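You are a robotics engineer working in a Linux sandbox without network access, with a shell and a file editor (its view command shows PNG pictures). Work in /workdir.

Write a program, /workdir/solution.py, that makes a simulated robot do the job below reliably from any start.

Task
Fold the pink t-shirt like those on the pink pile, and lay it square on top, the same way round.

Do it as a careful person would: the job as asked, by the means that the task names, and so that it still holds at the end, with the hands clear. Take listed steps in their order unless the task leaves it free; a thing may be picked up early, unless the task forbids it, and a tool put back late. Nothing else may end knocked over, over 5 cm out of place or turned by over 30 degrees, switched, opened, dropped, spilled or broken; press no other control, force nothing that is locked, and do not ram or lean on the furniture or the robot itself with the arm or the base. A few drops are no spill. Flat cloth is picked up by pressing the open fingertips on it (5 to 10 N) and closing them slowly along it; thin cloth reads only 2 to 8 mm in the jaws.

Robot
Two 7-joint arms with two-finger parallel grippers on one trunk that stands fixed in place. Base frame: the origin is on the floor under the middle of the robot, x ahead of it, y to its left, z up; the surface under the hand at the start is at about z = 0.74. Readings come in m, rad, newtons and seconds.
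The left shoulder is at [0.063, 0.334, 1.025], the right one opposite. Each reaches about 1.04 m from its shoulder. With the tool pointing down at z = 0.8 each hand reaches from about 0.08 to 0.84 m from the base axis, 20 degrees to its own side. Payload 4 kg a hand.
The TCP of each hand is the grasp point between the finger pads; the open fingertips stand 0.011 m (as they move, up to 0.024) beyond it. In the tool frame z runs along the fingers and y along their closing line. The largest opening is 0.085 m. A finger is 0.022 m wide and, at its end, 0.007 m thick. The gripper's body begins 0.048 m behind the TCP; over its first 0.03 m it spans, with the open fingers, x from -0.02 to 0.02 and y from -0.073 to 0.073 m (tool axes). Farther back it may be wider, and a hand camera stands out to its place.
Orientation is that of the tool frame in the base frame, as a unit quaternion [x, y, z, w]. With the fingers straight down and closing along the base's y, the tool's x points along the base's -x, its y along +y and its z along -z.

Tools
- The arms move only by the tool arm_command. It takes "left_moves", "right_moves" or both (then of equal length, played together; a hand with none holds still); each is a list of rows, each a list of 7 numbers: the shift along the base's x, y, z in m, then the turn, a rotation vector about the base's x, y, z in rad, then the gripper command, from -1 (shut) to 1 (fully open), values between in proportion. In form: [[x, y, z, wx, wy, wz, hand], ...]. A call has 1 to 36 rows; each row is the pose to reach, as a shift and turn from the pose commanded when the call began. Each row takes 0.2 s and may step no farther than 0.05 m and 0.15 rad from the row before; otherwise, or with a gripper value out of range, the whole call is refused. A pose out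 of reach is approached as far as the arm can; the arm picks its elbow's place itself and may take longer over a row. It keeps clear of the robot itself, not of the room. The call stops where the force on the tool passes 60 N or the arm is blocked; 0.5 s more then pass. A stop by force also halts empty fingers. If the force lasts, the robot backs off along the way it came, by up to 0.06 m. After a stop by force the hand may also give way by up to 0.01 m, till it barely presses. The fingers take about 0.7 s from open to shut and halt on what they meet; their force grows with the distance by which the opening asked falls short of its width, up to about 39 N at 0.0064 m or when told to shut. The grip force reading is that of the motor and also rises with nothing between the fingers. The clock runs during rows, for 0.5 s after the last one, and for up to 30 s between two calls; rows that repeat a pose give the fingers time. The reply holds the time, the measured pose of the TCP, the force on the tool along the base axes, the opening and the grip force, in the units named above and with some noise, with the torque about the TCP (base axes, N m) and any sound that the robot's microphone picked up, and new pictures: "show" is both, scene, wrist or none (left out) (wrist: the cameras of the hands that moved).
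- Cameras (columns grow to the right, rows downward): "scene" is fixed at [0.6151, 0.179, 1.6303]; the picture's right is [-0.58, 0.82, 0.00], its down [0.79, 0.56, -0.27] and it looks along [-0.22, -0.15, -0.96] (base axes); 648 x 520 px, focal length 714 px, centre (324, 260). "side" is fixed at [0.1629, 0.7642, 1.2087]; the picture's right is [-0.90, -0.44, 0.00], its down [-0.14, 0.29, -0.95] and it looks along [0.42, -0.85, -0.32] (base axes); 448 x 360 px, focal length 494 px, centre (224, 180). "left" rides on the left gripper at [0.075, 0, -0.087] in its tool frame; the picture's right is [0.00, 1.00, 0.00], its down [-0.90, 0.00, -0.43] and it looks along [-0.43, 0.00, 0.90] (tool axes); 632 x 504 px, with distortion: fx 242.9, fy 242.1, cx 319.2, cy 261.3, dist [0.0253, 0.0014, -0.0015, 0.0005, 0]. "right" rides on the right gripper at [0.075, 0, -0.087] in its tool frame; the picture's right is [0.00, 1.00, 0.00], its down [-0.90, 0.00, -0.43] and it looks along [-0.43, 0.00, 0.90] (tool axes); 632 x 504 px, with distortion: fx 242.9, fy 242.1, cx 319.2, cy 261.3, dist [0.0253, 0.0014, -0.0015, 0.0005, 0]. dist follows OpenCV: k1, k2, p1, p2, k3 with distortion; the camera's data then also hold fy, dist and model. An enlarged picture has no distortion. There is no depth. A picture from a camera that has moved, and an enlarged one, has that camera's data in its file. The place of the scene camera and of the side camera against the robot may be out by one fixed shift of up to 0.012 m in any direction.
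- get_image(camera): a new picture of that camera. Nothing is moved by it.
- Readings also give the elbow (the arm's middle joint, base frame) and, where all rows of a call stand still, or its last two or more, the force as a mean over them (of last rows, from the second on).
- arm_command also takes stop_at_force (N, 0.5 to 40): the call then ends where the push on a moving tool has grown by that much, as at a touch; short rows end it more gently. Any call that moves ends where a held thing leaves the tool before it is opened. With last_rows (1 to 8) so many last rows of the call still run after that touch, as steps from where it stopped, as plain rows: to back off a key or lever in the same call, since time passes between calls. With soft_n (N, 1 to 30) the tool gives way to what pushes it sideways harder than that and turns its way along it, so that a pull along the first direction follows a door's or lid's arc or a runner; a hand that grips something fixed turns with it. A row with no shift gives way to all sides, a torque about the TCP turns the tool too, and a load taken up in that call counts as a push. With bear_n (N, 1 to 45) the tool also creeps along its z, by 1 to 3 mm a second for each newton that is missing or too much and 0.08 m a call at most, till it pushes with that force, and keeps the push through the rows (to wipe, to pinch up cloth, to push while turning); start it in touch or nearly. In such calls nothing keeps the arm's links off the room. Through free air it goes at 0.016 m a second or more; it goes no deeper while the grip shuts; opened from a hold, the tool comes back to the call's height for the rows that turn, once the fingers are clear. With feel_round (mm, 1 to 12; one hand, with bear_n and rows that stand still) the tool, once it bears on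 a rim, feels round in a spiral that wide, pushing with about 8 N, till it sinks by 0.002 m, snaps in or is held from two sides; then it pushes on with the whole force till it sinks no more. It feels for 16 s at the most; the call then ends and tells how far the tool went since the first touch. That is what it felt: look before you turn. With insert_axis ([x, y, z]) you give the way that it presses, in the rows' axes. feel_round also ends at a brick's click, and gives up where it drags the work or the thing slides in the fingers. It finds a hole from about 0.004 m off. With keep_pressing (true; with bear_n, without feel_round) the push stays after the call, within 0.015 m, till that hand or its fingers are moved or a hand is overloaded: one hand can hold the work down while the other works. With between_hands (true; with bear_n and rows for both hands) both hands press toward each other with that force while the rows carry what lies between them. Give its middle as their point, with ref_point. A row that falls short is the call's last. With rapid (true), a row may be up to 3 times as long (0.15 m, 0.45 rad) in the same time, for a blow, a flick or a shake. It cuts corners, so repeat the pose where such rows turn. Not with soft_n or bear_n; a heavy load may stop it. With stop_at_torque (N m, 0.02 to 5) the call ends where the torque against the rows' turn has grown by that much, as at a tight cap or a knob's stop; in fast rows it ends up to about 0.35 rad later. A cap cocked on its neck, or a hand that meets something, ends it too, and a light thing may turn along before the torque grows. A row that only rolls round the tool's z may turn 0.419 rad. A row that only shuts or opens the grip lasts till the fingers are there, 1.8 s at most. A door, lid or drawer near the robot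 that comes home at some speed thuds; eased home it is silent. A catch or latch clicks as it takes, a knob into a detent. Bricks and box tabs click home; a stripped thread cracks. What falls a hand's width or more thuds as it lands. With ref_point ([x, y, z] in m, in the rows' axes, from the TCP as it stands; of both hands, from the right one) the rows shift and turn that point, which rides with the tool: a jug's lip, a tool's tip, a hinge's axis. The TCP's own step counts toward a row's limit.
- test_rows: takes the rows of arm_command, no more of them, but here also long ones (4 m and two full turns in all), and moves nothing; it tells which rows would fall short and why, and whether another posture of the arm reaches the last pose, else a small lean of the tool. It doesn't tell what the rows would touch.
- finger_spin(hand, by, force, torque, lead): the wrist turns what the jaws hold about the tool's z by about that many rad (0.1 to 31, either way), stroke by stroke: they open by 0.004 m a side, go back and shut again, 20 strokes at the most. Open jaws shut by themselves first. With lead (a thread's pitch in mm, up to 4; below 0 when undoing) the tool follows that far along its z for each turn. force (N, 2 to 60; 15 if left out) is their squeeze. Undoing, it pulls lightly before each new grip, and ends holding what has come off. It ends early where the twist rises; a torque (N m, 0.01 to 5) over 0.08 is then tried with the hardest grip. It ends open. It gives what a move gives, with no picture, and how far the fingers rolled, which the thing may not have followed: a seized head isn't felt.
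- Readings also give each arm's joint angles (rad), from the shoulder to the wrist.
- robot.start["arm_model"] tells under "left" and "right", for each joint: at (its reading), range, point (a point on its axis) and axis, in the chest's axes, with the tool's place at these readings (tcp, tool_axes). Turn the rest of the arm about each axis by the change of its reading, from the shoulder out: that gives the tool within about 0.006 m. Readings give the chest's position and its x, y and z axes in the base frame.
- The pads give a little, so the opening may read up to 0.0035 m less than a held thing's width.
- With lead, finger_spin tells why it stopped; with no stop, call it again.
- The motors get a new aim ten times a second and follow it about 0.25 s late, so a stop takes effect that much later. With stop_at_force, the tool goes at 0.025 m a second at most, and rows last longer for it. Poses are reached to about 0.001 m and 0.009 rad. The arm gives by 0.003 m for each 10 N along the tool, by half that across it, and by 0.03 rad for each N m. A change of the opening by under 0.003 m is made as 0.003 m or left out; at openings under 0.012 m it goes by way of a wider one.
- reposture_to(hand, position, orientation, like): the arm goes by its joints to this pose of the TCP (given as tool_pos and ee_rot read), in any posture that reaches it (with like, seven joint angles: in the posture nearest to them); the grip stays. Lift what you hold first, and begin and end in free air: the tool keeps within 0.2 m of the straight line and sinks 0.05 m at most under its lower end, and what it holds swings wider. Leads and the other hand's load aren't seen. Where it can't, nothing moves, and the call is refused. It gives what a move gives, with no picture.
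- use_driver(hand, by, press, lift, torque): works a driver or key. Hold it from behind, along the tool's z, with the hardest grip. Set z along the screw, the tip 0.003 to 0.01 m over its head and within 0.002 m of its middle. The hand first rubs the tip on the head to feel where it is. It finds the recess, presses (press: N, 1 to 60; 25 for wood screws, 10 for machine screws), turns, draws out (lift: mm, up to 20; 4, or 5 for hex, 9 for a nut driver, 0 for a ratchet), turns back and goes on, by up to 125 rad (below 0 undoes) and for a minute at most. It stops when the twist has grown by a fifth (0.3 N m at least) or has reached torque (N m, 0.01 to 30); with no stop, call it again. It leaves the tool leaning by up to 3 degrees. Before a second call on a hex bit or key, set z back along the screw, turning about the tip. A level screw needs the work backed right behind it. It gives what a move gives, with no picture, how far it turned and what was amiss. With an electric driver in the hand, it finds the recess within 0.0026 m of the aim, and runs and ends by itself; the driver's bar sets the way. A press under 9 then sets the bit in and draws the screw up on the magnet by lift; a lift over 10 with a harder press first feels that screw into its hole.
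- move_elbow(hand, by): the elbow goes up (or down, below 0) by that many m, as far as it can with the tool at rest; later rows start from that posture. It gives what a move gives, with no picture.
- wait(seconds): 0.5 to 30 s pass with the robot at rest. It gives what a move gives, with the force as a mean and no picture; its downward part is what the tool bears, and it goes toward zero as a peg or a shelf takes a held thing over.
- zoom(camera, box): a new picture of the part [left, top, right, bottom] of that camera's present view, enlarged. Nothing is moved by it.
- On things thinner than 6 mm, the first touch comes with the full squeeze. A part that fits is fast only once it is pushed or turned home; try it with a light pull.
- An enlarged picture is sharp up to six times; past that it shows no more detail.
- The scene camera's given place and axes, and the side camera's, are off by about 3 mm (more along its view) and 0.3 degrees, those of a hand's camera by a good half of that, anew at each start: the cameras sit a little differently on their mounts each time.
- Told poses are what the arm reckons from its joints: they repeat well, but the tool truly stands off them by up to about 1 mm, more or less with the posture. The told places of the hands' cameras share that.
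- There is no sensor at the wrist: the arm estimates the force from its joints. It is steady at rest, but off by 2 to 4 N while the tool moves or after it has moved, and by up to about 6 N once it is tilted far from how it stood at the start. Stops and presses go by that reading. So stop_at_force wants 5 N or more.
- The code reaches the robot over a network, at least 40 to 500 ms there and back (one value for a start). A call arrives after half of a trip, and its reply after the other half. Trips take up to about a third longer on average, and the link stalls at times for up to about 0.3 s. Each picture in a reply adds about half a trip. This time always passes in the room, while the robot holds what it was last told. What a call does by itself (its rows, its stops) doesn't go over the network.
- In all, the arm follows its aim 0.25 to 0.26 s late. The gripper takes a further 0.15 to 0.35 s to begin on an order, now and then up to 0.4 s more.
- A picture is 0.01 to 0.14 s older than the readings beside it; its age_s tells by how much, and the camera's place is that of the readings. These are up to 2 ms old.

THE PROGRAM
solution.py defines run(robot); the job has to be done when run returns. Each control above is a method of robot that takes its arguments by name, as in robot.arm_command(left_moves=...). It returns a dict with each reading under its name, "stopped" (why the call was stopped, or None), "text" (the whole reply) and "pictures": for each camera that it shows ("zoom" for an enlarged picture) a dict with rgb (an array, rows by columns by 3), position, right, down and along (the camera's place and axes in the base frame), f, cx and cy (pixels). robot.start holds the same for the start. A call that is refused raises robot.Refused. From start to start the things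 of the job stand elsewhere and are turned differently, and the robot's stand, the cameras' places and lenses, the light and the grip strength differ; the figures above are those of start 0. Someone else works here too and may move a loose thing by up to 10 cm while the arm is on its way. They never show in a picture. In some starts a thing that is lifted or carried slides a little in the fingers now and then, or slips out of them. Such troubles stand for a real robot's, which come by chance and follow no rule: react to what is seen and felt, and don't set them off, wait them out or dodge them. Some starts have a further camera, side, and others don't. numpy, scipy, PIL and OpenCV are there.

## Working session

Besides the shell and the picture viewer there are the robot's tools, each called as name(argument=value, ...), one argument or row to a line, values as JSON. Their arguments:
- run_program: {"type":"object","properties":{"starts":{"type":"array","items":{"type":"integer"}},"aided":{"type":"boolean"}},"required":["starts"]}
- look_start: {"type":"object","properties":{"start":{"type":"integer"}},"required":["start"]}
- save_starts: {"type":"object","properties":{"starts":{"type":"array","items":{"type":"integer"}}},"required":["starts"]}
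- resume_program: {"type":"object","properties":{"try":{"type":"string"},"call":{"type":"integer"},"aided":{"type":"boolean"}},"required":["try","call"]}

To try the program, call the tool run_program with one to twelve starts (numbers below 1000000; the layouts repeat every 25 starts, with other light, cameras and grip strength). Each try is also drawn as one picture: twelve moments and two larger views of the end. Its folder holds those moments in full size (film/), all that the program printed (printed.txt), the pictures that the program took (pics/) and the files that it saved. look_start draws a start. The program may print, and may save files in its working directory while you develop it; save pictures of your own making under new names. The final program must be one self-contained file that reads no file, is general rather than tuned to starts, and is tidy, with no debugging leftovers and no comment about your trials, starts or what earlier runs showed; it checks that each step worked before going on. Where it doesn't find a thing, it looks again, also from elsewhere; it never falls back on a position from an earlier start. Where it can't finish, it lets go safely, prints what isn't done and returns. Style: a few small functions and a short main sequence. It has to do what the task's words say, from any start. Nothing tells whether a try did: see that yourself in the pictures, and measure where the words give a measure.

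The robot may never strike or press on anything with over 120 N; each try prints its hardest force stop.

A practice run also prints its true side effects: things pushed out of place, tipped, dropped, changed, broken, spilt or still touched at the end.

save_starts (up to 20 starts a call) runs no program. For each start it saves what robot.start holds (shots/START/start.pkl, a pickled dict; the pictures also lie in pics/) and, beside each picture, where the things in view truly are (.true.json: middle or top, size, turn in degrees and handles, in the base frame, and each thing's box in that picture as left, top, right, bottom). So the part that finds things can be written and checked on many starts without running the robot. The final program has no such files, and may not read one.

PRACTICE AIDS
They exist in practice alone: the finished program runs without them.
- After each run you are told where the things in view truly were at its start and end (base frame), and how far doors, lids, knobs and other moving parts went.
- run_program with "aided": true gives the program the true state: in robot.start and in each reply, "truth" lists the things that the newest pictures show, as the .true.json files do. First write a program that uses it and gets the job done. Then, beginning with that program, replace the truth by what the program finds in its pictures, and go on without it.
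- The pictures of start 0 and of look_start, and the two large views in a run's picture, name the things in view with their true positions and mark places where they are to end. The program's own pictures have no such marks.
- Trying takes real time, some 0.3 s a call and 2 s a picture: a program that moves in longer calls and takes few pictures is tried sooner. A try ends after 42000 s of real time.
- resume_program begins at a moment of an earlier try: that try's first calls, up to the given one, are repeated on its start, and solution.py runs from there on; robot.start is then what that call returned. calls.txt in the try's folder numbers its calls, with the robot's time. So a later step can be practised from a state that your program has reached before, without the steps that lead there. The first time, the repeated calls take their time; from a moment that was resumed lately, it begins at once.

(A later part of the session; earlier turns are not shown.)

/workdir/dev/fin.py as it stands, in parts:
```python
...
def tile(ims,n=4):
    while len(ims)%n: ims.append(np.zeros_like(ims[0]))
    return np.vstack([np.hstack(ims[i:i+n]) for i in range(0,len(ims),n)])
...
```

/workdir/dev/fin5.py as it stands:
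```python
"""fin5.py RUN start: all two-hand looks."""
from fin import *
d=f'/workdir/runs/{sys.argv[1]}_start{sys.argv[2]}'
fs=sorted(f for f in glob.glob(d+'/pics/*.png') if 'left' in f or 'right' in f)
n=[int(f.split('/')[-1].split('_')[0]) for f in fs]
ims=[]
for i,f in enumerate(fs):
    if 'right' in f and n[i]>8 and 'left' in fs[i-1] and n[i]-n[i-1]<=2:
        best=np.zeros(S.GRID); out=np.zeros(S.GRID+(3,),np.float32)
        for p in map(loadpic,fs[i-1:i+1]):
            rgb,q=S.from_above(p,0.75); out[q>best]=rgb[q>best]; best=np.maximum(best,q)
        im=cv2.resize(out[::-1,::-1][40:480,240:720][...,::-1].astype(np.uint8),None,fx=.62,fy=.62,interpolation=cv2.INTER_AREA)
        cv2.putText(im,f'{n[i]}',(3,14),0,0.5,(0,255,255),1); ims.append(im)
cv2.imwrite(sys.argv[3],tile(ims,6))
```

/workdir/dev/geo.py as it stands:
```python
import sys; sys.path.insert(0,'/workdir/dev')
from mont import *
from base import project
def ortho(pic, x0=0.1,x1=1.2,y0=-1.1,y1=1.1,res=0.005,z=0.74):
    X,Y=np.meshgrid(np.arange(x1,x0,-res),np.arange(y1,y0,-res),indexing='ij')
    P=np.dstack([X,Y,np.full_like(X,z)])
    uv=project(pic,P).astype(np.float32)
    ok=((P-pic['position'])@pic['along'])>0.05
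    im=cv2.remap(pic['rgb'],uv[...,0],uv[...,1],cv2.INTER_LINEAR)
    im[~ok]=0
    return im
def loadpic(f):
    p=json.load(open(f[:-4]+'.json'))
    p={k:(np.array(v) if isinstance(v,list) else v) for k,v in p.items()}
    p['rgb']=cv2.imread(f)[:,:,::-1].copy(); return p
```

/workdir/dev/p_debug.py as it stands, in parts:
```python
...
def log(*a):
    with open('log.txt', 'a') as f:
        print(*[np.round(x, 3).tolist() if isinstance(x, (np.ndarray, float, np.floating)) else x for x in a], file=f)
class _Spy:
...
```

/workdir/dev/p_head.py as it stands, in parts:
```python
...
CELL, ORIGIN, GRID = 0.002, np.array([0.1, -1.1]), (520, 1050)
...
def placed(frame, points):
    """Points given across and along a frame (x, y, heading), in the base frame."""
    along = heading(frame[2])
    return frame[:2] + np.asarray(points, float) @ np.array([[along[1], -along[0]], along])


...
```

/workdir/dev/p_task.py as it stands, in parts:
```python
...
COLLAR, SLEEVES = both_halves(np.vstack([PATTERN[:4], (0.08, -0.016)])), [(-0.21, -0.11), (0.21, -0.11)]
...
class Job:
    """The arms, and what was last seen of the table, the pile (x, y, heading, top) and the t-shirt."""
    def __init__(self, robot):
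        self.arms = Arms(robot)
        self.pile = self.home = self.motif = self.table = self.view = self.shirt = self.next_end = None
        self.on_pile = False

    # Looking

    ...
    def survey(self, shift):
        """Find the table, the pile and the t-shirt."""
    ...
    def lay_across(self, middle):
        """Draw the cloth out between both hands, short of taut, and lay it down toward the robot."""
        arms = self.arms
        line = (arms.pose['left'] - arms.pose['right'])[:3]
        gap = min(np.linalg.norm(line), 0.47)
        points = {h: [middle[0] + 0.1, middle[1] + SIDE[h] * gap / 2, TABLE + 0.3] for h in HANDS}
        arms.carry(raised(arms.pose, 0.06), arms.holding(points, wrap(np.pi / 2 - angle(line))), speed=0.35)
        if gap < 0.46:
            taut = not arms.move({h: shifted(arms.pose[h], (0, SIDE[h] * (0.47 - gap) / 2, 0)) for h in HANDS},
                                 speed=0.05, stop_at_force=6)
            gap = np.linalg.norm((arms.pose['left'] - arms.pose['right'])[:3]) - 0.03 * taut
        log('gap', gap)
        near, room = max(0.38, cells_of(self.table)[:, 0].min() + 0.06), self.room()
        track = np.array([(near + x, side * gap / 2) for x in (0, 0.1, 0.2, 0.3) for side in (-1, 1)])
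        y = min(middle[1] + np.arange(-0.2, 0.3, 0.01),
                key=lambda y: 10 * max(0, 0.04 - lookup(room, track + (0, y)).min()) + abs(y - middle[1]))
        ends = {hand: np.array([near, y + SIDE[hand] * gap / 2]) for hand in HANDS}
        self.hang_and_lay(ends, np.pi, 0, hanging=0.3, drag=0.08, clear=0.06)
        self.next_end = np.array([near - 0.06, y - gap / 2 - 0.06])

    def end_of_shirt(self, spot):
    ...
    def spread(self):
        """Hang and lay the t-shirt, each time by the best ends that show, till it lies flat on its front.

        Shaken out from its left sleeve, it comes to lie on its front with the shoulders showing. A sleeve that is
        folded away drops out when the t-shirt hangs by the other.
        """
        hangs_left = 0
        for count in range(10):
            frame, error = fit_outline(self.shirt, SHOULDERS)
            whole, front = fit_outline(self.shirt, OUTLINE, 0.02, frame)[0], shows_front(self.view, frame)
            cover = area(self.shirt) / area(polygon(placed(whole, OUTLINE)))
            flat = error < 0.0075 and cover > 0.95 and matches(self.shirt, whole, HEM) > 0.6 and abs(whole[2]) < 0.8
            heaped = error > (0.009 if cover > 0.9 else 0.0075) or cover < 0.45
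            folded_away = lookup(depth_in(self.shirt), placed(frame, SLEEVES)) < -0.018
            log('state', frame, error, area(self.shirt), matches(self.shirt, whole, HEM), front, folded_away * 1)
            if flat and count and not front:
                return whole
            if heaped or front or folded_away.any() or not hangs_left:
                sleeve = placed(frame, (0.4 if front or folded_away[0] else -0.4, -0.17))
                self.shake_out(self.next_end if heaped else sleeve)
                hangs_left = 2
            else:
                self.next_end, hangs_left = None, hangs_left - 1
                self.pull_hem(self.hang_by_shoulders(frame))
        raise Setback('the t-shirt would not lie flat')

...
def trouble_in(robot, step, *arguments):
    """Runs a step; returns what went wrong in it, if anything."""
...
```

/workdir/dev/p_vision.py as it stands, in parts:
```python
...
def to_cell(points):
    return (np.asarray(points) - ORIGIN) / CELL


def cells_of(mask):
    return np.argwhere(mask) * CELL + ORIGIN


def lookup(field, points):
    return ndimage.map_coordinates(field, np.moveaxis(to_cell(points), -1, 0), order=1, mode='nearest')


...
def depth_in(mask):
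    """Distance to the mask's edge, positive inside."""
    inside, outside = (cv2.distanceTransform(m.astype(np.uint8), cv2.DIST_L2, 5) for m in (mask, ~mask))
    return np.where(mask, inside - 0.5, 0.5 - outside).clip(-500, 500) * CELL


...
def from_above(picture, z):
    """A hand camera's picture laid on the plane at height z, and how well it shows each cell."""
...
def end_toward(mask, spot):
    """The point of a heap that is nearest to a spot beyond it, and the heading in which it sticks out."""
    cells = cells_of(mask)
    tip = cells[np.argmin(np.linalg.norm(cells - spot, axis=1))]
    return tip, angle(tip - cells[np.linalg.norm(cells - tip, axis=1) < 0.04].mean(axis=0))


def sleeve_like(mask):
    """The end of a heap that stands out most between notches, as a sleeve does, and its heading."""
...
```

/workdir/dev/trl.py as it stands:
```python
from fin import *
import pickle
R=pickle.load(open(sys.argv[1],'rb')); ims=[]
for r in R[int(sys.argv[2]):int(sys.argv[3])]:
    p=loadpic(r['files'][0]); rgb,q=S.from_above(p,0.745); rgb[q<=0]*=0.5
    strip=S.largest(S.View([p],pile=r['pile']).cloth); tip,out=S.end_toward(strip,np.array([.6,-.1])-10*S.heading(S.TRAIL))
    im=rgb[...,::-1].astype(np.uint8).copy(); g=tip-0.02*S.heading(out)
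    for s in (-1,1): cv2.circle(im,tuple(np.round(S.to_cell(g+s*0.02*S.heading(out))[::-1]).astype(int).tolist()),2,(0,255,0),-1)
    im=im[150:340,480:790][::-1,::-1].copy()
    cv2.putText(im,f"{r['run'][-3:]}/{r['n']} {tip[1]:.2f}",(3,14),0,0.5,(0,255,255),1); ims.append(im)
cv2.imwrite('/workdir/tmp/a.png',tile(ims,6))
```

View /workdir/tmp/b715.png

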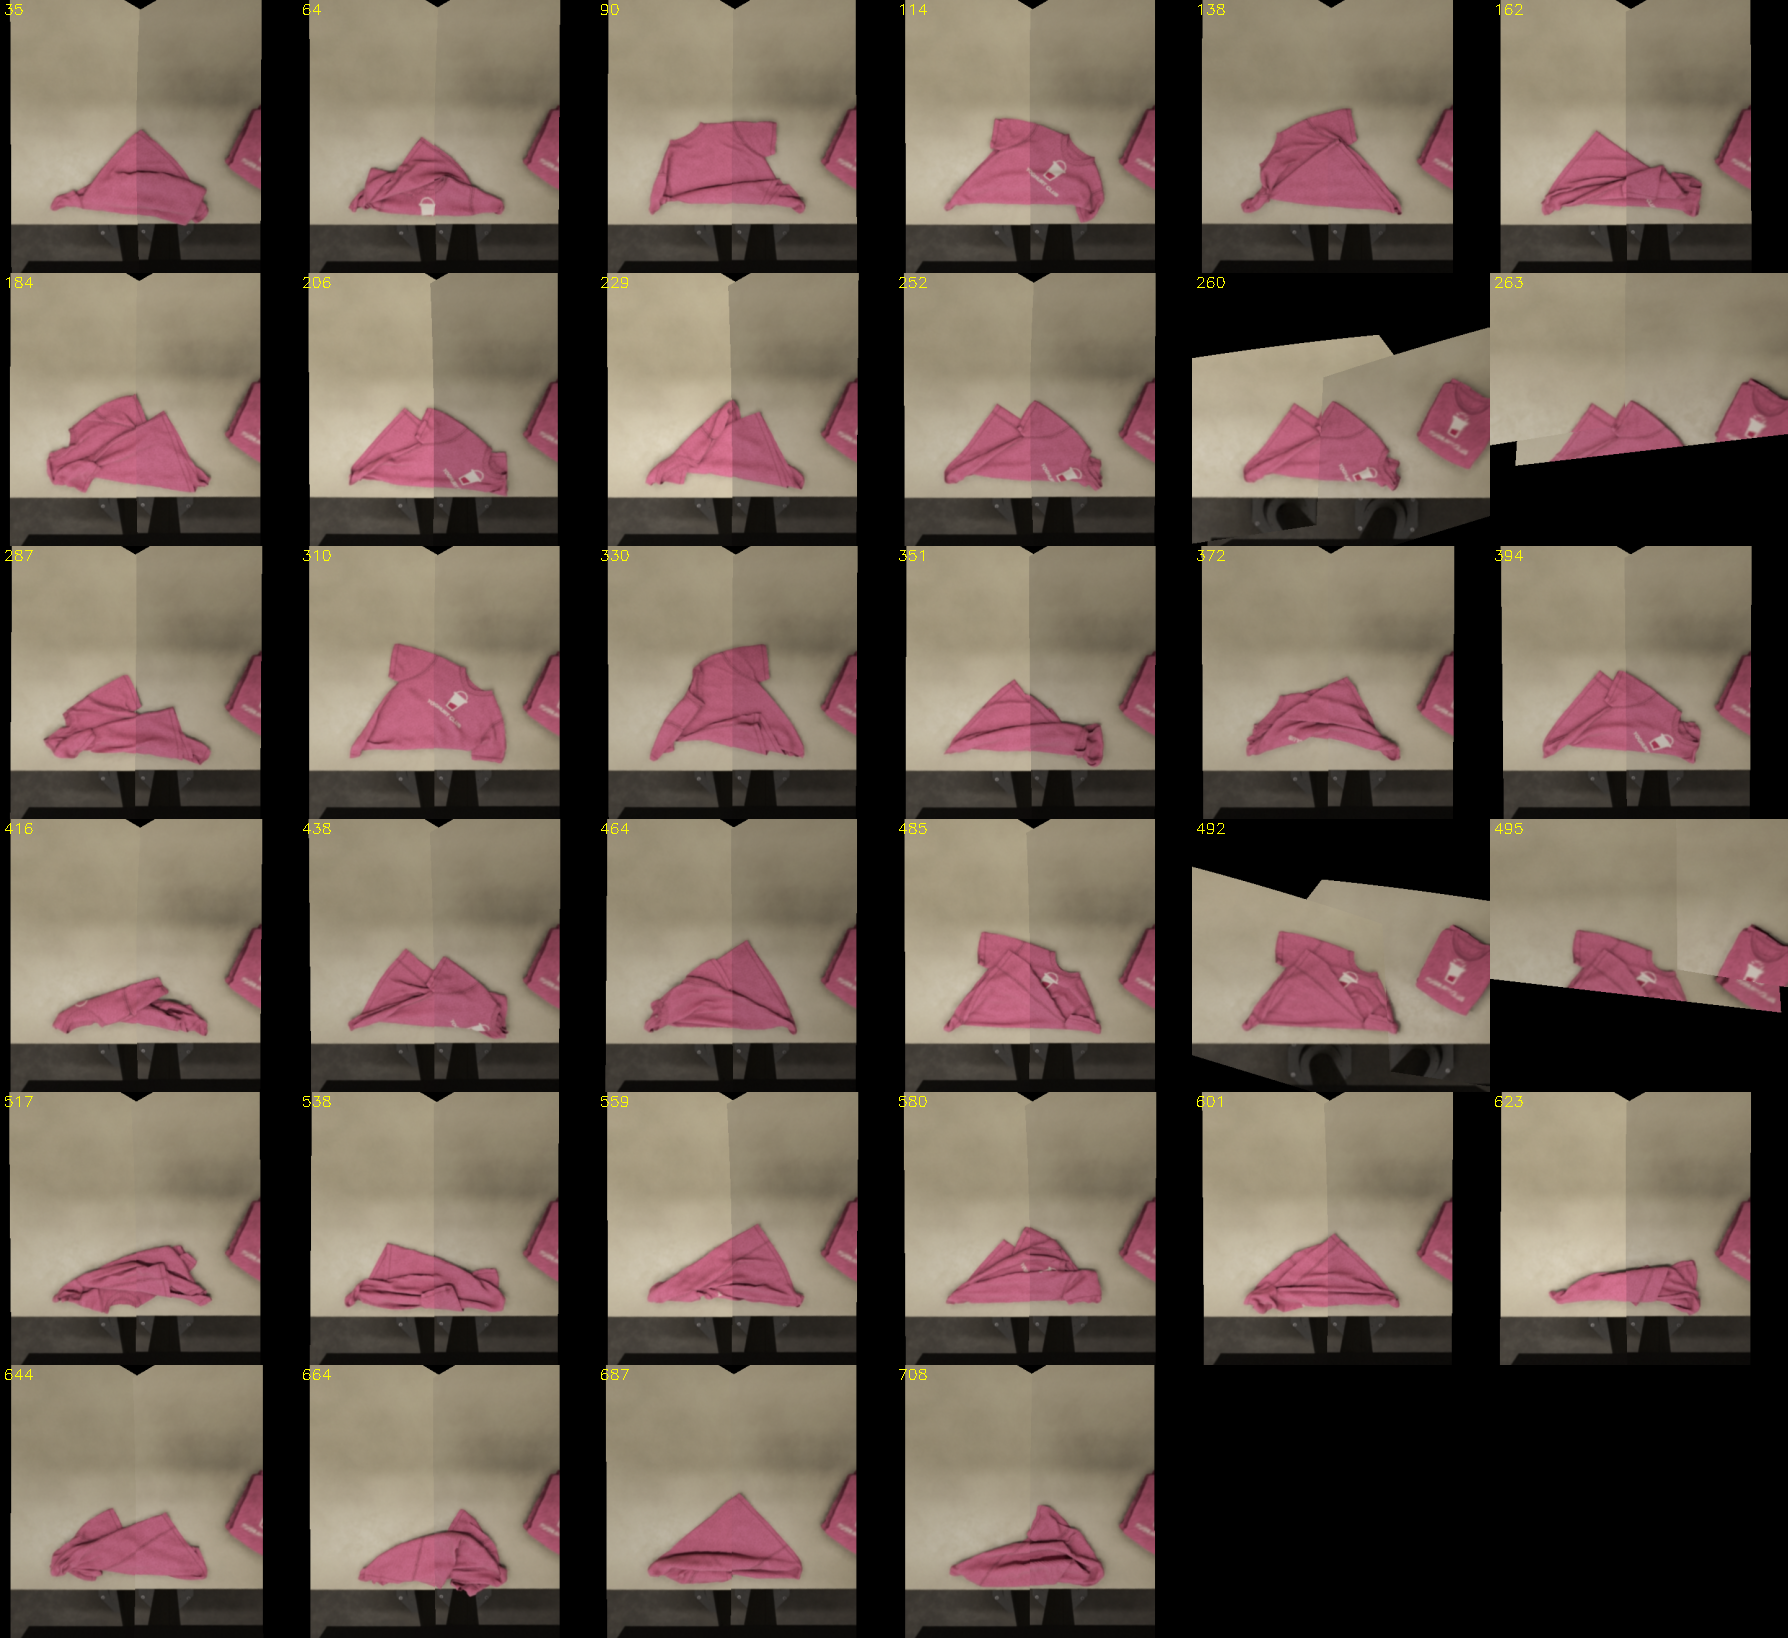

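```bash
cd /workdir/dev; cat > peak.py <<'E'
from fin import *
import pickle
R=[r for r in pickle.load(open('sall.pkl','rb')) if r['cover']>.29 and (r['error']>.0075 or r['cover']<.45)]
print(len(R)); ims=[]
for r in R[int(sys.argv[1]):int(sys.argv[2])]:
    best=np.zeros(S.GRID); out=np.zeros(S.GRID+(3,),np.float32)
    for p in map(loadpic,r['files'][1:]):
        rgb,q=S.from_above(p,0.745); out[q>best]=rgb[q>best]; best=np.maximum(best,q)
    m=np.unpackbits(r['mask'])[:S.GRID[0]*S.GRID[1]].reshape(S.GRID)>0
    im=out[...,::-1].astype(np.uint8).copy()
    c=S.cells_of(m); mid=(c.min(0)+c.max(0))/2
    fa=r['sleeves']
    cands=[(S.end_toward(m,S.placed(r['frame'],(0.4 if fa[0]<fa[1] else -0.4,-0.17))),(0,255,0),7),(S.sleeve_like(m),(255,128,0),4),(S.end_toward(m,mid+(10,0)),(0,255,255),2)]
    for (tip,way),col,rad in cands:
        cv2.circle(im,tuple(np.round(S.to_cell(tip)[::-1]).astype(int).tolist()),rad,col,2)
    i,j=S.to_cell(mid).astype(int)
    im=im[i-90:i+90,j-150:j+150][::-1,::-1].copy()
    cv2.putText(im,f"{r['run'].replace('_start','/')}/{r['n']}",(3,14),0,0.45,(0,255,255),1); ims.append(im)
cv2.imwrite(sys.argv[3],tile(ims,6))
E
python3 peak.py 0 48 /workdir/tmp/pk1.png & python3 peak.py 48 100 /workdir/tmp/pk2.png; wait; sed -n '30,40p;88,94p;204,210p' /workdir/runs/039_start715/calls.txt | cut -c1-150; cat rb.sh; cat build.sh; cat final.sh; ls -ld --time-style=full-iso /workdir/runs/03[4-8]*
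```

```text
99
99
30 62.0 s arm_command
31 64.8 s move_elbow
32 66.8 s arm_command
33 69.5 s arm_command
34 72.4 s arm_command
35 77.3 s arm_command
36 77.4 s get_image
37 79.0 s arm_command
38 80.2 s arm_command
39 82.0 s arm_command
40 84.7 s arm_command
88 196.5 s get_image
89 196.6 s get_image
90 199.9 s arm_command
91 202.8 s arm_command
92 205.9 s move_elbow
93 207.0 s arm_command
94 210.0 s arm_command
204 466.5 s arm_command
205 470.2 s arm_command
206 473.7 s arm_command
207 476.0 s arm_command
208 477.3 s arm_command
209 479.9 s arm_command
210 480.0 s get_image
cd /workdir; cat dev/p_head.py dev/p_vision.py dev/p_motion.py dev/p_task.py dev/p_debug.py dev/r_states.py dev/r_lay.py dev/r_exp.py > solution.py; python3 -m py_compile solution.py
cd /workdir; cat dev/p_head.py dev/p_vision.py dev/p_motion.py dev/p_task.py dev/p_debug.py dev/p_var.py > solution.py
cd /workdir; cat dev/p_head.py dev/p_vision.py dev/p_motion.py dev/p_task.py | grep -vE '^\s*(log|keep|snap|next_variant)\(' > solution.py
drwxr-xr-x 4 agent agent 4096 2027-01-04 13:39:06.870877915 +0000 /workdir/runs/034_start601
drwxr-xr-x 4 agent agent 4096 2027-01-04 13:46:52.342857011 +0000 /workdir/runs/035_start601
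drwxr-xr-x 4 agent agent 4096 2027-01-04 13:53:11.486839984 +0000 /workdir/runs/036_start601
drwxr-xr-x 4 agent agent 4096 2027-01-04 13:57:54.330827282 +0000 /workdir/runs/037_start601
drwxr-xr-x 4 agent agent 4096 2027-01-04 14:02:13.182815657 +0000 /workdir/runs/038_start601
```

View /workdir/tmp/pk1.png

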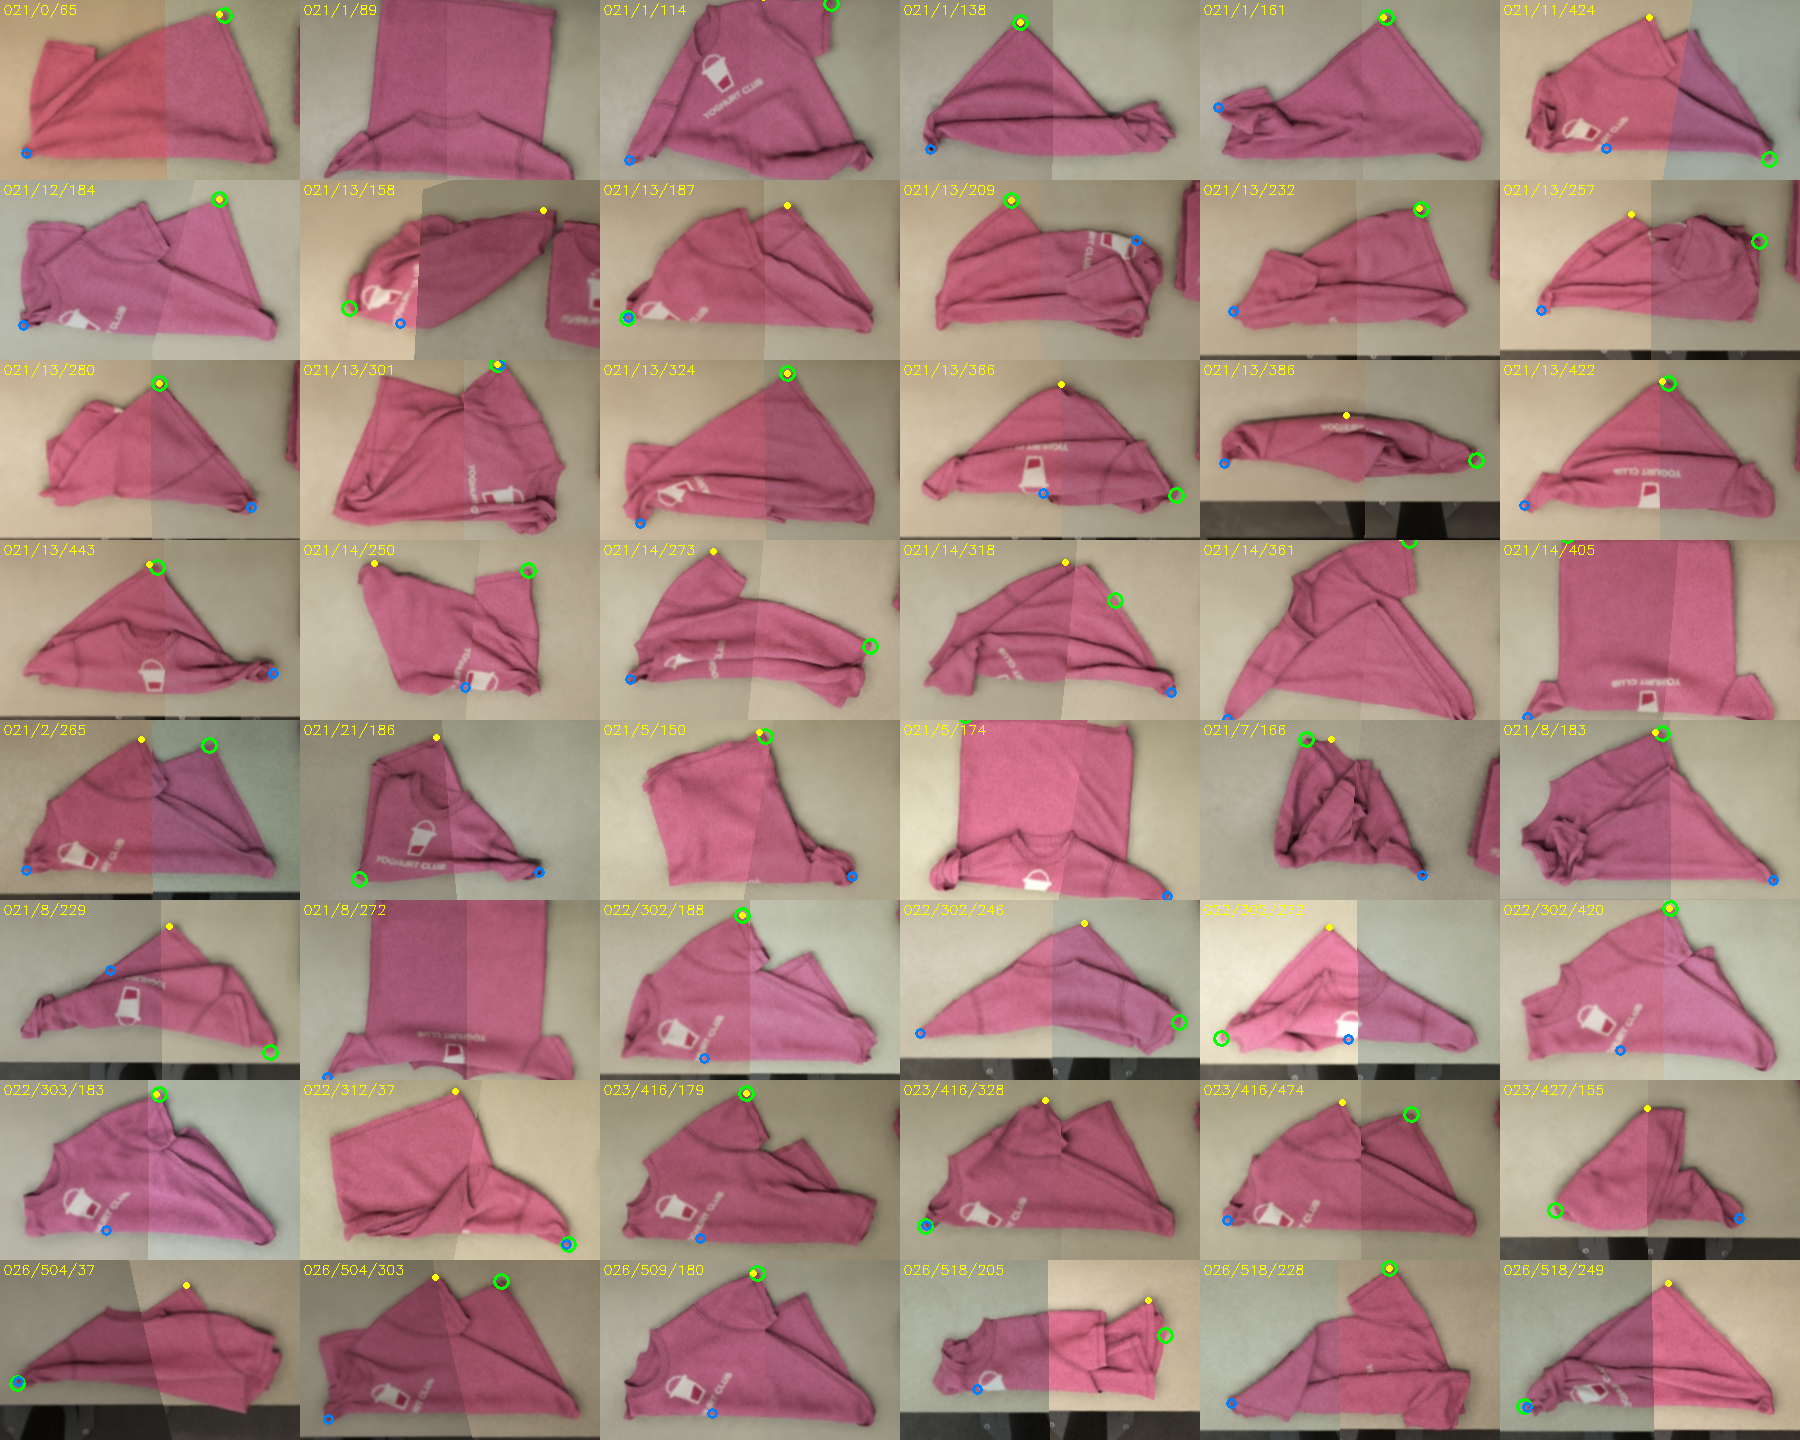

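View /workdir/tmp/pk2.png

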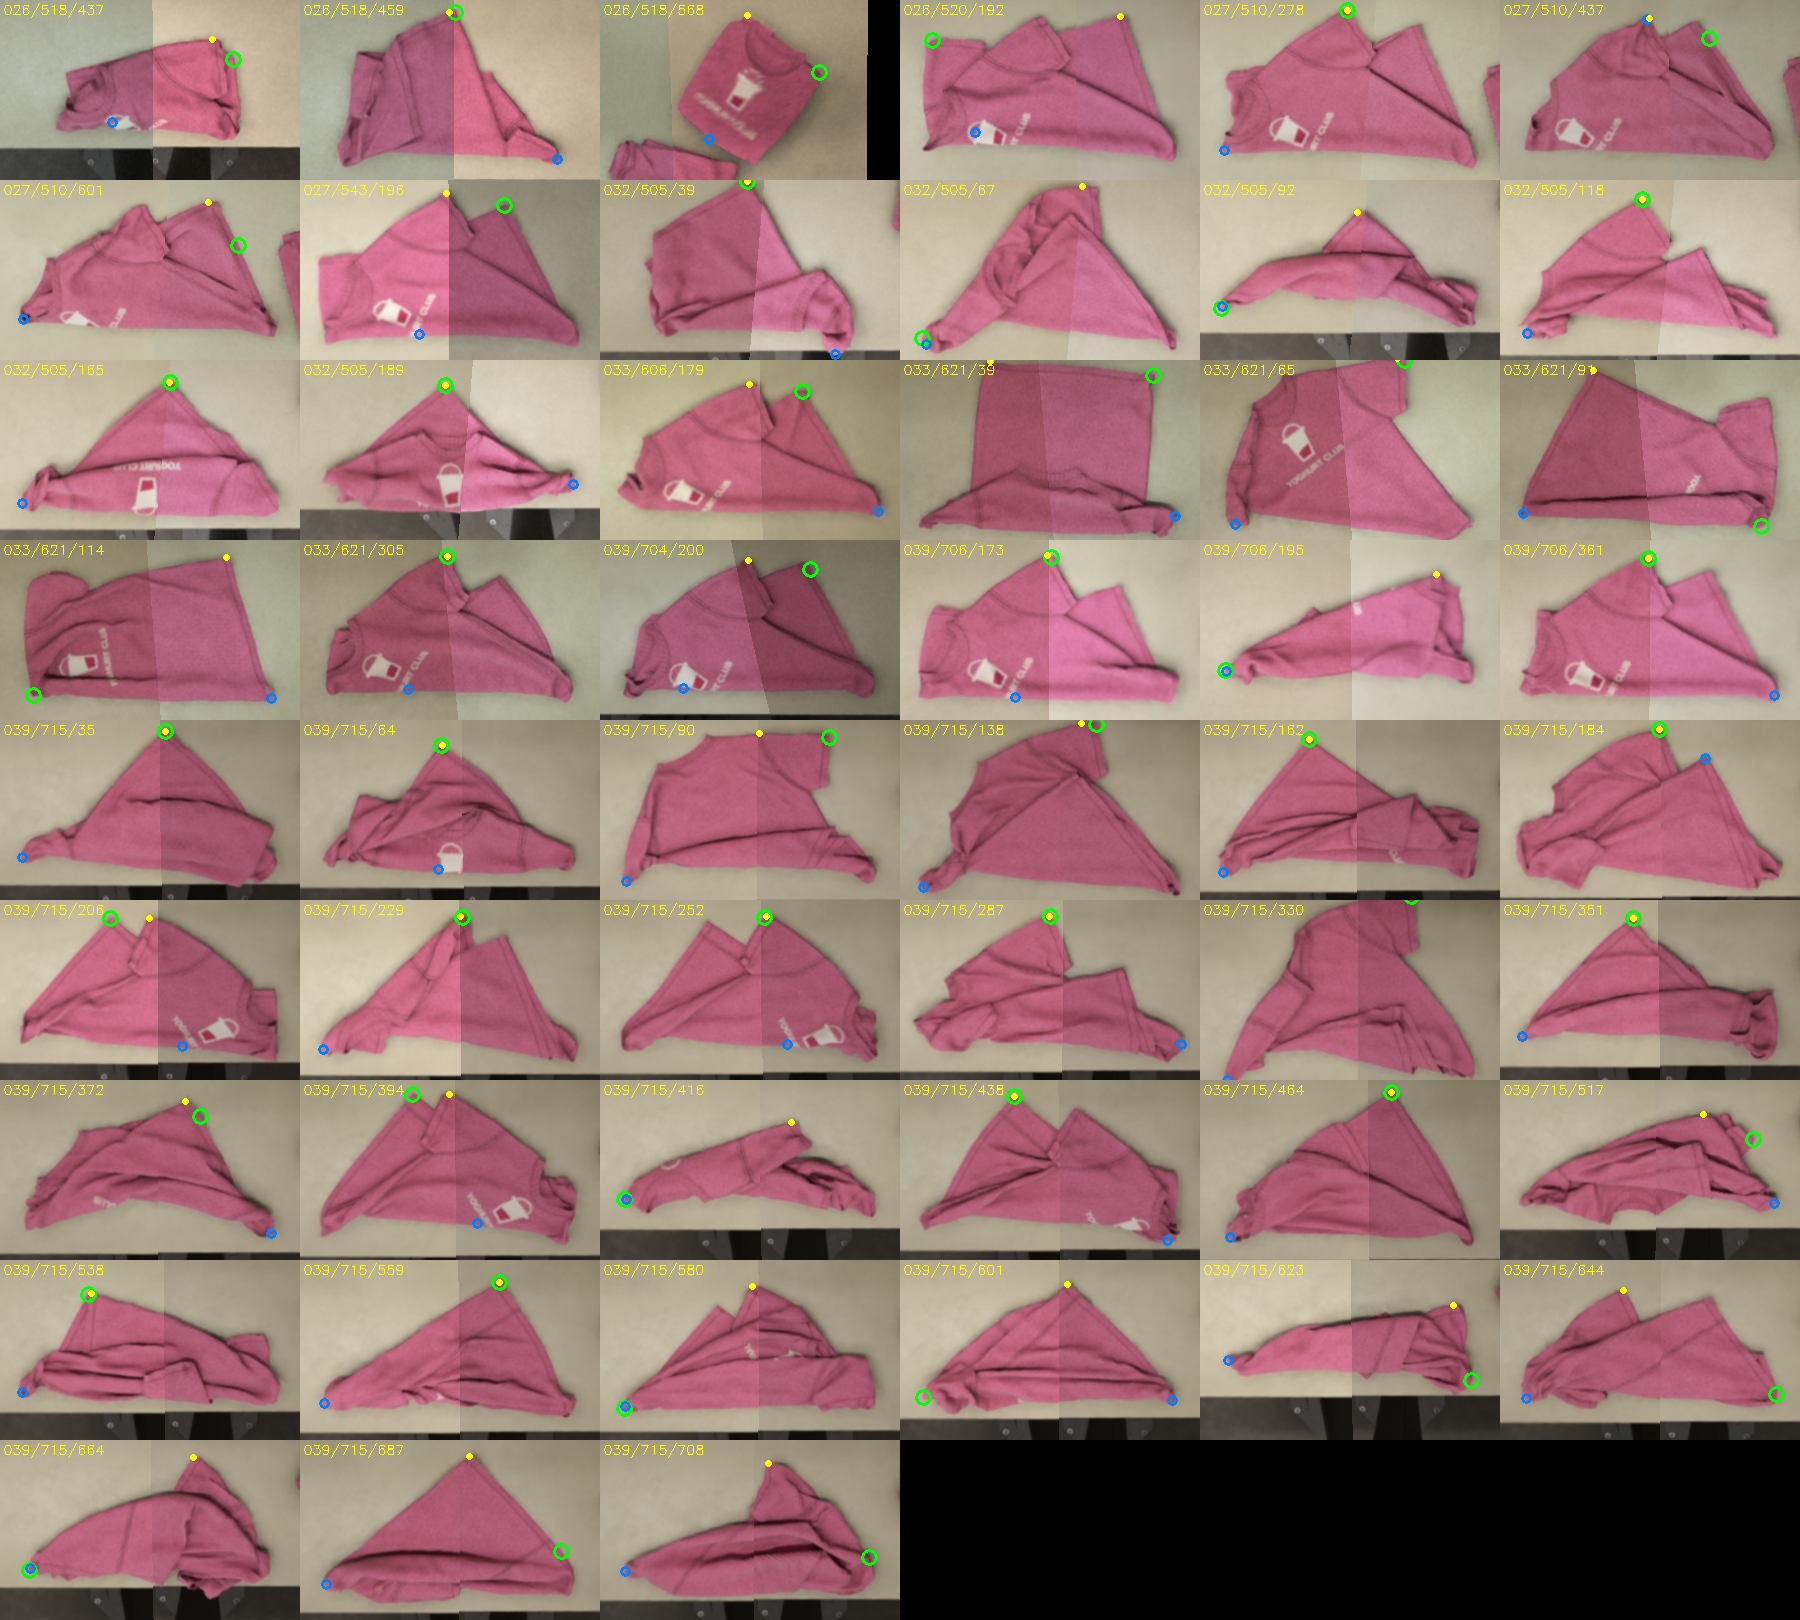

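```bash
cd /workdir/dev; cp p_task.py p_task_039.py; python3 - <<'E'
s=open('p_task.py').read()
def sub(a,b):
    global s
    assert s.count(a)==1,a
    s=s.replace(a,b)
sub("""        self.on_pile = False

    # Looking""","""        self.on_pile, self.shakes = False, 0

    # Looking""")
sub('''        """Draw the cloth out between both hands, short of taut, and lay it down toward the robot."""
''','''        """Draw the cloth out between both hands, short of taut, and lay it down toward the robot.

        The end to take next is, by turns, the one in the right hand and the corner that hung lowest.
        """
''')
sub("""        self.next_end = np.array([near - 0.06, y - gap / 2 - 0.06])
""","""        self.shakes += 1
        self.next_end = np.array([near - 0.06, y - gap / 2 - 0.06] if self.shakes % 2 else [near + 10, y])
""")
sub("""            heaped = error > (0.009 if cover > 0.9 else 0.0075) or cover < 0.45
            folded_away = lookup(depth_in(self.shirt), placed(frame, SLEEVES)) < -0.018
""","""            folded_away = lookup(depth_in(self.shirt), placed(frame, SLEEVES)) < -0.018
            opened = cover > (0.9 if folded_away.any() else 0.55)
            heaped = error > (0.009 if opened else 0.0075) or cover < 0.45
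""")
sub("> 1300:","> 1800:")
open('p_task.py','w').write(s)
E
cat r_exp.py | tail -40; cat p_debug.py; cat mk.sh; grep -n get_image /workdir/runs/039_start715/calls.txt | head -30; ls /workdir/runs/039_start715/pics | grep png | head -40
```

```text
def run(robot):
    spy, job, grips, packet, turn = restored(robot); arms = job.arms
    ways = [p for p, _ in job.way_to_pile(grips, packet, turn, [(s, 0.4) for s in (1.25, 1.6, 1.9, 2)])]
    arms.carry(*ways, speed=0.15)
    opened = {h: shifted(arms.pose[h], opening=0.016) for h in HANDS}
    arms.move(opened)
    side(job, spy)
    back = -heading(job.pile[2])
    arms.move(*(choose({h: hold_options(h, p[:3] + [*(b * back), u], p[3], p[4:6], o) for h, p in opened.items()}) for b, u, o in ((0.012, 0.01, 0.035), (0.03, 0.03, 0.035), (0.035, 0.08, 0.035))), speed=0.1)
    report(job, spy)

import time as _time
_T0 = _time.time()
def log(*a):
    with open('log.txt', 'a') as f:
        print(*[np.round(x, 3).tolist() if isinstance(x, (np.ndarray, float, np.floating)) else x for x in a], file=f)
class _Spy:
    def __init__(s, r): s.r, s.start, s.Refused, s.n, s.said = r, r.start, r.Refused, 0, set()
    def __getattr__(s, name):
        def call(**kw):
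            m = kw.get('left_moves') or kw.get('right_moves')
            R = getattr(s.r, name)(**kw); s.n += 1
            if name == 'reposture_to': log('REPOSTURE', R['text'][:600])
            if name == 'arm_command':
                rows = len(kw.get('left_moves') or kw.get('right_moves'))
                log(f"#{s.n} t={R['clock']:.1f} real={_time.time()-_T0:.0f} rows={rows}", *[k for k in kw if 'moves' not in k],
                    *[f"| {h[0]}:{R[h+'_tool_pos']} F{R[h+'_force']} w{R[h+'_grip_width']} e{np.round(R[h+'_elbow'],2).tolist()} q {np.round(R[h+'_joint angles'],1).tolist()}" for h in HANDS if h + '_moves' in kw],
                    'STOP ' + R['stopped'][:130] if R['stopped'] else '', *['NOTE ' + l[:200] for l in R['text'].split('\n') if 'reach' in l or 'sound' in l or 'short' in l or 'slip' in l or 'slid' in l])
            else:
                log(f"#{s.n} {name} {kw}")
                for t in R.get('truth') or []:
                    if 't-shirt' in t.get('name', ''):
                        line = [t['own_corners'], t['neck'], t['lies_open'], t['top_z'], t['corners']] if 'own_corners' in t else [t.get('centre'), t.get('yaw')]
                        if str(line) not in s.said:
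                            s.said.add(str(line)); log('   truth', *line)
            return R
        return call
def snap(robot):
    for camera in ('side', 'scene'):
        if camera in robot.start['pictures'] and hasattr(robot.r, 'zoom'): robot.get_image(camera=camera)
_kept = []
def keep(name, picture, z, frame):
    u, v = np.meshgrid(np.arange(-0.17, 0.17, 0.001), np.arange(0.17, -0.17, -0.001))
    P = np.dstack([placed(frame, np.dstack([u, v])), np.full(u.shape, z)]) - picture['position']
    x, y, d = np.moveaxis(P @ np.array([picture['right'], picture['down'], picture['along']]).T, -1, 0); x, y = x / d, y / d
    k = 1 + (x * x + y * y) * picture['dist'][0]
    rgb = cv2.remap(picture['rgb'], (picture['cx'] + picture['f'] * x * k).astype(np.float32), (picture['cy'] + picture['fy'] * y * k).astype(np.float32), cv2.INTER_CUBIC)
    _kept.append(name); cv2.imwrite(f'k{len(_kept):02d}_{name}.jpg', rgb[..., ::-1])
def next_variant():
    global V, _N
    _N += 1
    if _N < REPEAT:
        V = variant(_K, _N); log('variant', _K, V)
        raise Setback('forced redo')
_run = run
def run(robot):
    global V, _K, _N
    _K, _N = IDS.get(tuple(robot.start['left_tool_pos'][:2]), 0), 0
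    V = variant(_K, 0); log('variant', _K, V)
    _run(_Spy(robot))
cd /workdir; sh dev/build.sh; mkdir -p tmp/a tmp/b; rm -f tmp/a/log.txt tmp/b/log.txt
(cd tmp/a; python3 ../../dev/mock.py $1 > ../m1.txt 2>&1) & (cd tmp/b; python3 ../../dev/mock.py $2 > ../m2.txt 2>&1); wait; cat tmp/m1.txt tmp/m2.txt
2:2 3.6 s get_image
3:3 3.7 s get_image
5:5 4.9 s get_image
6:6 5.0 s get_image
8:8 8.9 s get_image
10:10 15.1 s get_image
17:17 32.7 s get_image
27:27 54.3 s get_image
28:28 54.4 s get_image
36:36 77.4 s get_image
48:48 102.7 s get_image
49:49 102.8 s get_image
57:57 123.7 s get_image
68:68 149.1 s get_image
69:69 149.2 s get_image
77:77 172.3 s get_image
88:88 196.5 s get_image
89:89 196.6 s get_image
97:97 218.2 s get_image
108:108 244.1 s get_image
109:109 244.2 s get_image
117:117 264.4 s get_image
129:129 289.8 s get_image
130:130 289.9 s get_image
138:138 311.3 s get_image
149:149 336.3 s get_image
150:150 336.4 s get_image
158:158 358.9 s get_image
169:169 380.2 s get_image
170:170 380.4 s get_image
000_left.png
000_right.png
000_scene.png
000_side.png
002_left.png
003_right.png
005_left.png
006_right.png
009_right.png
012_left.png
021_right.png
034_left.png
035_right.png
046_right.png
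063_left.png
064_right.png
075_right.png
089_left.png
090_right.png
100_right.png
113_left.png
114_right.png
124_right.png
137_left.png
138_right.png
147_right.png
161_left.png
162_right.png
171_right.png
183_left.png
184_right.png
193_right.png
205_left.png
206_right.png
216_right.png
228_left.png
229_right.png
239_right.png
251_left.png
252_right.png
```

```bash
cd /workdir; cat > dev/r_spread.py <<'E'

def run(robot):
    job = Job(_Spy(robot))
    job.survey(0)
    job.shakes, job.next_end = 2, np.array([10.4, 0.05])
    log('flat', trouble_in(robot, job.spread))
E
cat dev/p_head.py dev/p_vision.py dev/p_motion.py dev/p_task.py dev/p_debug.py dev/r_spread.py | sed 's/for count in range(10)/for count in range(7)/' > solution.py; python3 -m py_compile solution.py
```

```text
(no output)
```

resume_program(
  try="039_start715",
  call=49,
)

```text
start 715: the program ran to its end; ended at 433 s after 146 calls; force stops 0; side effects: none; picture: runs/040_start715/film.png
truly, at the start (base frame, m): pink t-shirt middle [0.526, 0.03, 0.766], its own corners (two of the hem, then the upper outer ends) [[0.489, 0.062, 0.742], [0.529, 0.015, 0.767], [0.465, 0.14, 0.742], [0.475, -0.041, 0.741]], the middle of its top edge [0.63, 0.102, 0.743], 20% lying open; folded pink t-shirt middle [0.57, -0.341, 0.771], turned -120.0 degrees; folded pink t-shirt middle [0.58, -0.338, 0.75], turned -122.0 degrees
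truly, at the end (base frame, m): pink t-shirt middle [0.496, 0.074, 0.747], its own corners (two of the hem, then the upper outer ends) [[0.407, -0.164, 0.753], [0.637, 0.06, 0.744], [0.393, 0.356, 0.742], [0.656, -0.085, 0.752]], the middle of its top edge [0.611, 0.187, 0.742], 58% lying open; folded pink t-shirt middle [0.57, -0.341, 0.771], turned -120.0 degrees; folded pink t-shirt middle [0.58, -0.338, 0.75], turned -122.0 degrees
Setback: the t-shirt would not lie flat
```

```bash
cd /workdir; cp dev/final_039.py solution.py; grep -vE '^#' runs/040_start715/log.txt | cut -c1-160; cd dev; python3 fin5.py 040 715 /workdir/tmp/b715.png; python3 spr.py 040 s40.pkl; python3 trl.py s40.pkl 0 12
```

```text
pile [0.571, -0.342, -0.54, 0.775] table [0.332, -0.644] [1.124, 0.646]
state [0.394, -0.084, -1.312] 0.009 0.068 0.0 False [0, 1]
middle [0.58, 0.08] tip [0.602, 0.116] 0.112 1.0
far end [0.652, -0.002] -0.931
gap 0.47
state [0.424, -0.064, -1.306] 0.009 0.081 0.0 False [0, 1]
middle [0.58, 0.08] tip [0.384, -0.146] -2.427 -1.0
far end [0.642, 0.05] -1.472
gap 0.461
state [0.527, 0.019, -0.195] 0.009 0.073 0.0 False [0, 0]
middle [0.58, 0.08] tip [0.532, -0.025] -0.087 1.0
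far end [0.678, 0.136] -0.807
gap 0.432
state [0.633, -0.065, -0.85] 0.005 0.125 0.11 True [0, 0]
middle [0.58, 0.08] tip [0.368, -0.13] -2.608 -0.926
far end [0.656, 0.016] -1.298
gap 0.47
state [0.38, 0.118, -2.986] 0.009 0.067 0.0 False [0, 1]
middle [0.58, 0.08] tip [0.614, -0.053] -0.089 1.0
far end [0.552, 0.084] -1.46
gap 0.473
state [0.352, 0.278, 1.393] 0.01 0.064 0.0 False [1, 0]
middle [0.58, 0.08] tip [0.37, -0.128] -2.435 -1.0
far end [0.58, 0.078] -1.096
gap 0.47
state [0.5, -0.112, -0.968] 0.007 0.098 0.0 False [0, 1]
middle [0.58, 0.08] tip [0.628, 0.144] 0.679 1.0
far end [0.556, 0.026] -1.594
gap 0.47
setback the t-shirt would not lie flat
flat the t-shirt would not lie flat
040_start715 99 err 0.0094 cover 0.47 0 [ 0.016 -0.166] [ 0.42 -0.06 -1.31]
040_start715 122 err 0.0092 cover 0.46 0 [ 0.017 -0.015] [ 0.53  0.02 -0.2 ]
040_start715 147 err 0.0046 cover 0.73 1 [0.018 0.019] [ 0.63 -0.06 -0.85]
040_start715 169 err 0.0087 cover 0.39 0 [ 0.02  -0.023] [ 0.38  0.12 -2.99]
040_start715 191 err 0.0101 cover 0.38 0 [-0.188  0.016] [0.35 0.28 1.39]
040_start715 213 err 0.0066 cover 0.57 0 [ 0.02 -0.04] [ 0.5  -0.11 -0.97]
040_start715 234 err 0.0052 cover 0.60 0 [0.024 0.02 ] [0.62 0.2  0.6 ]
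```

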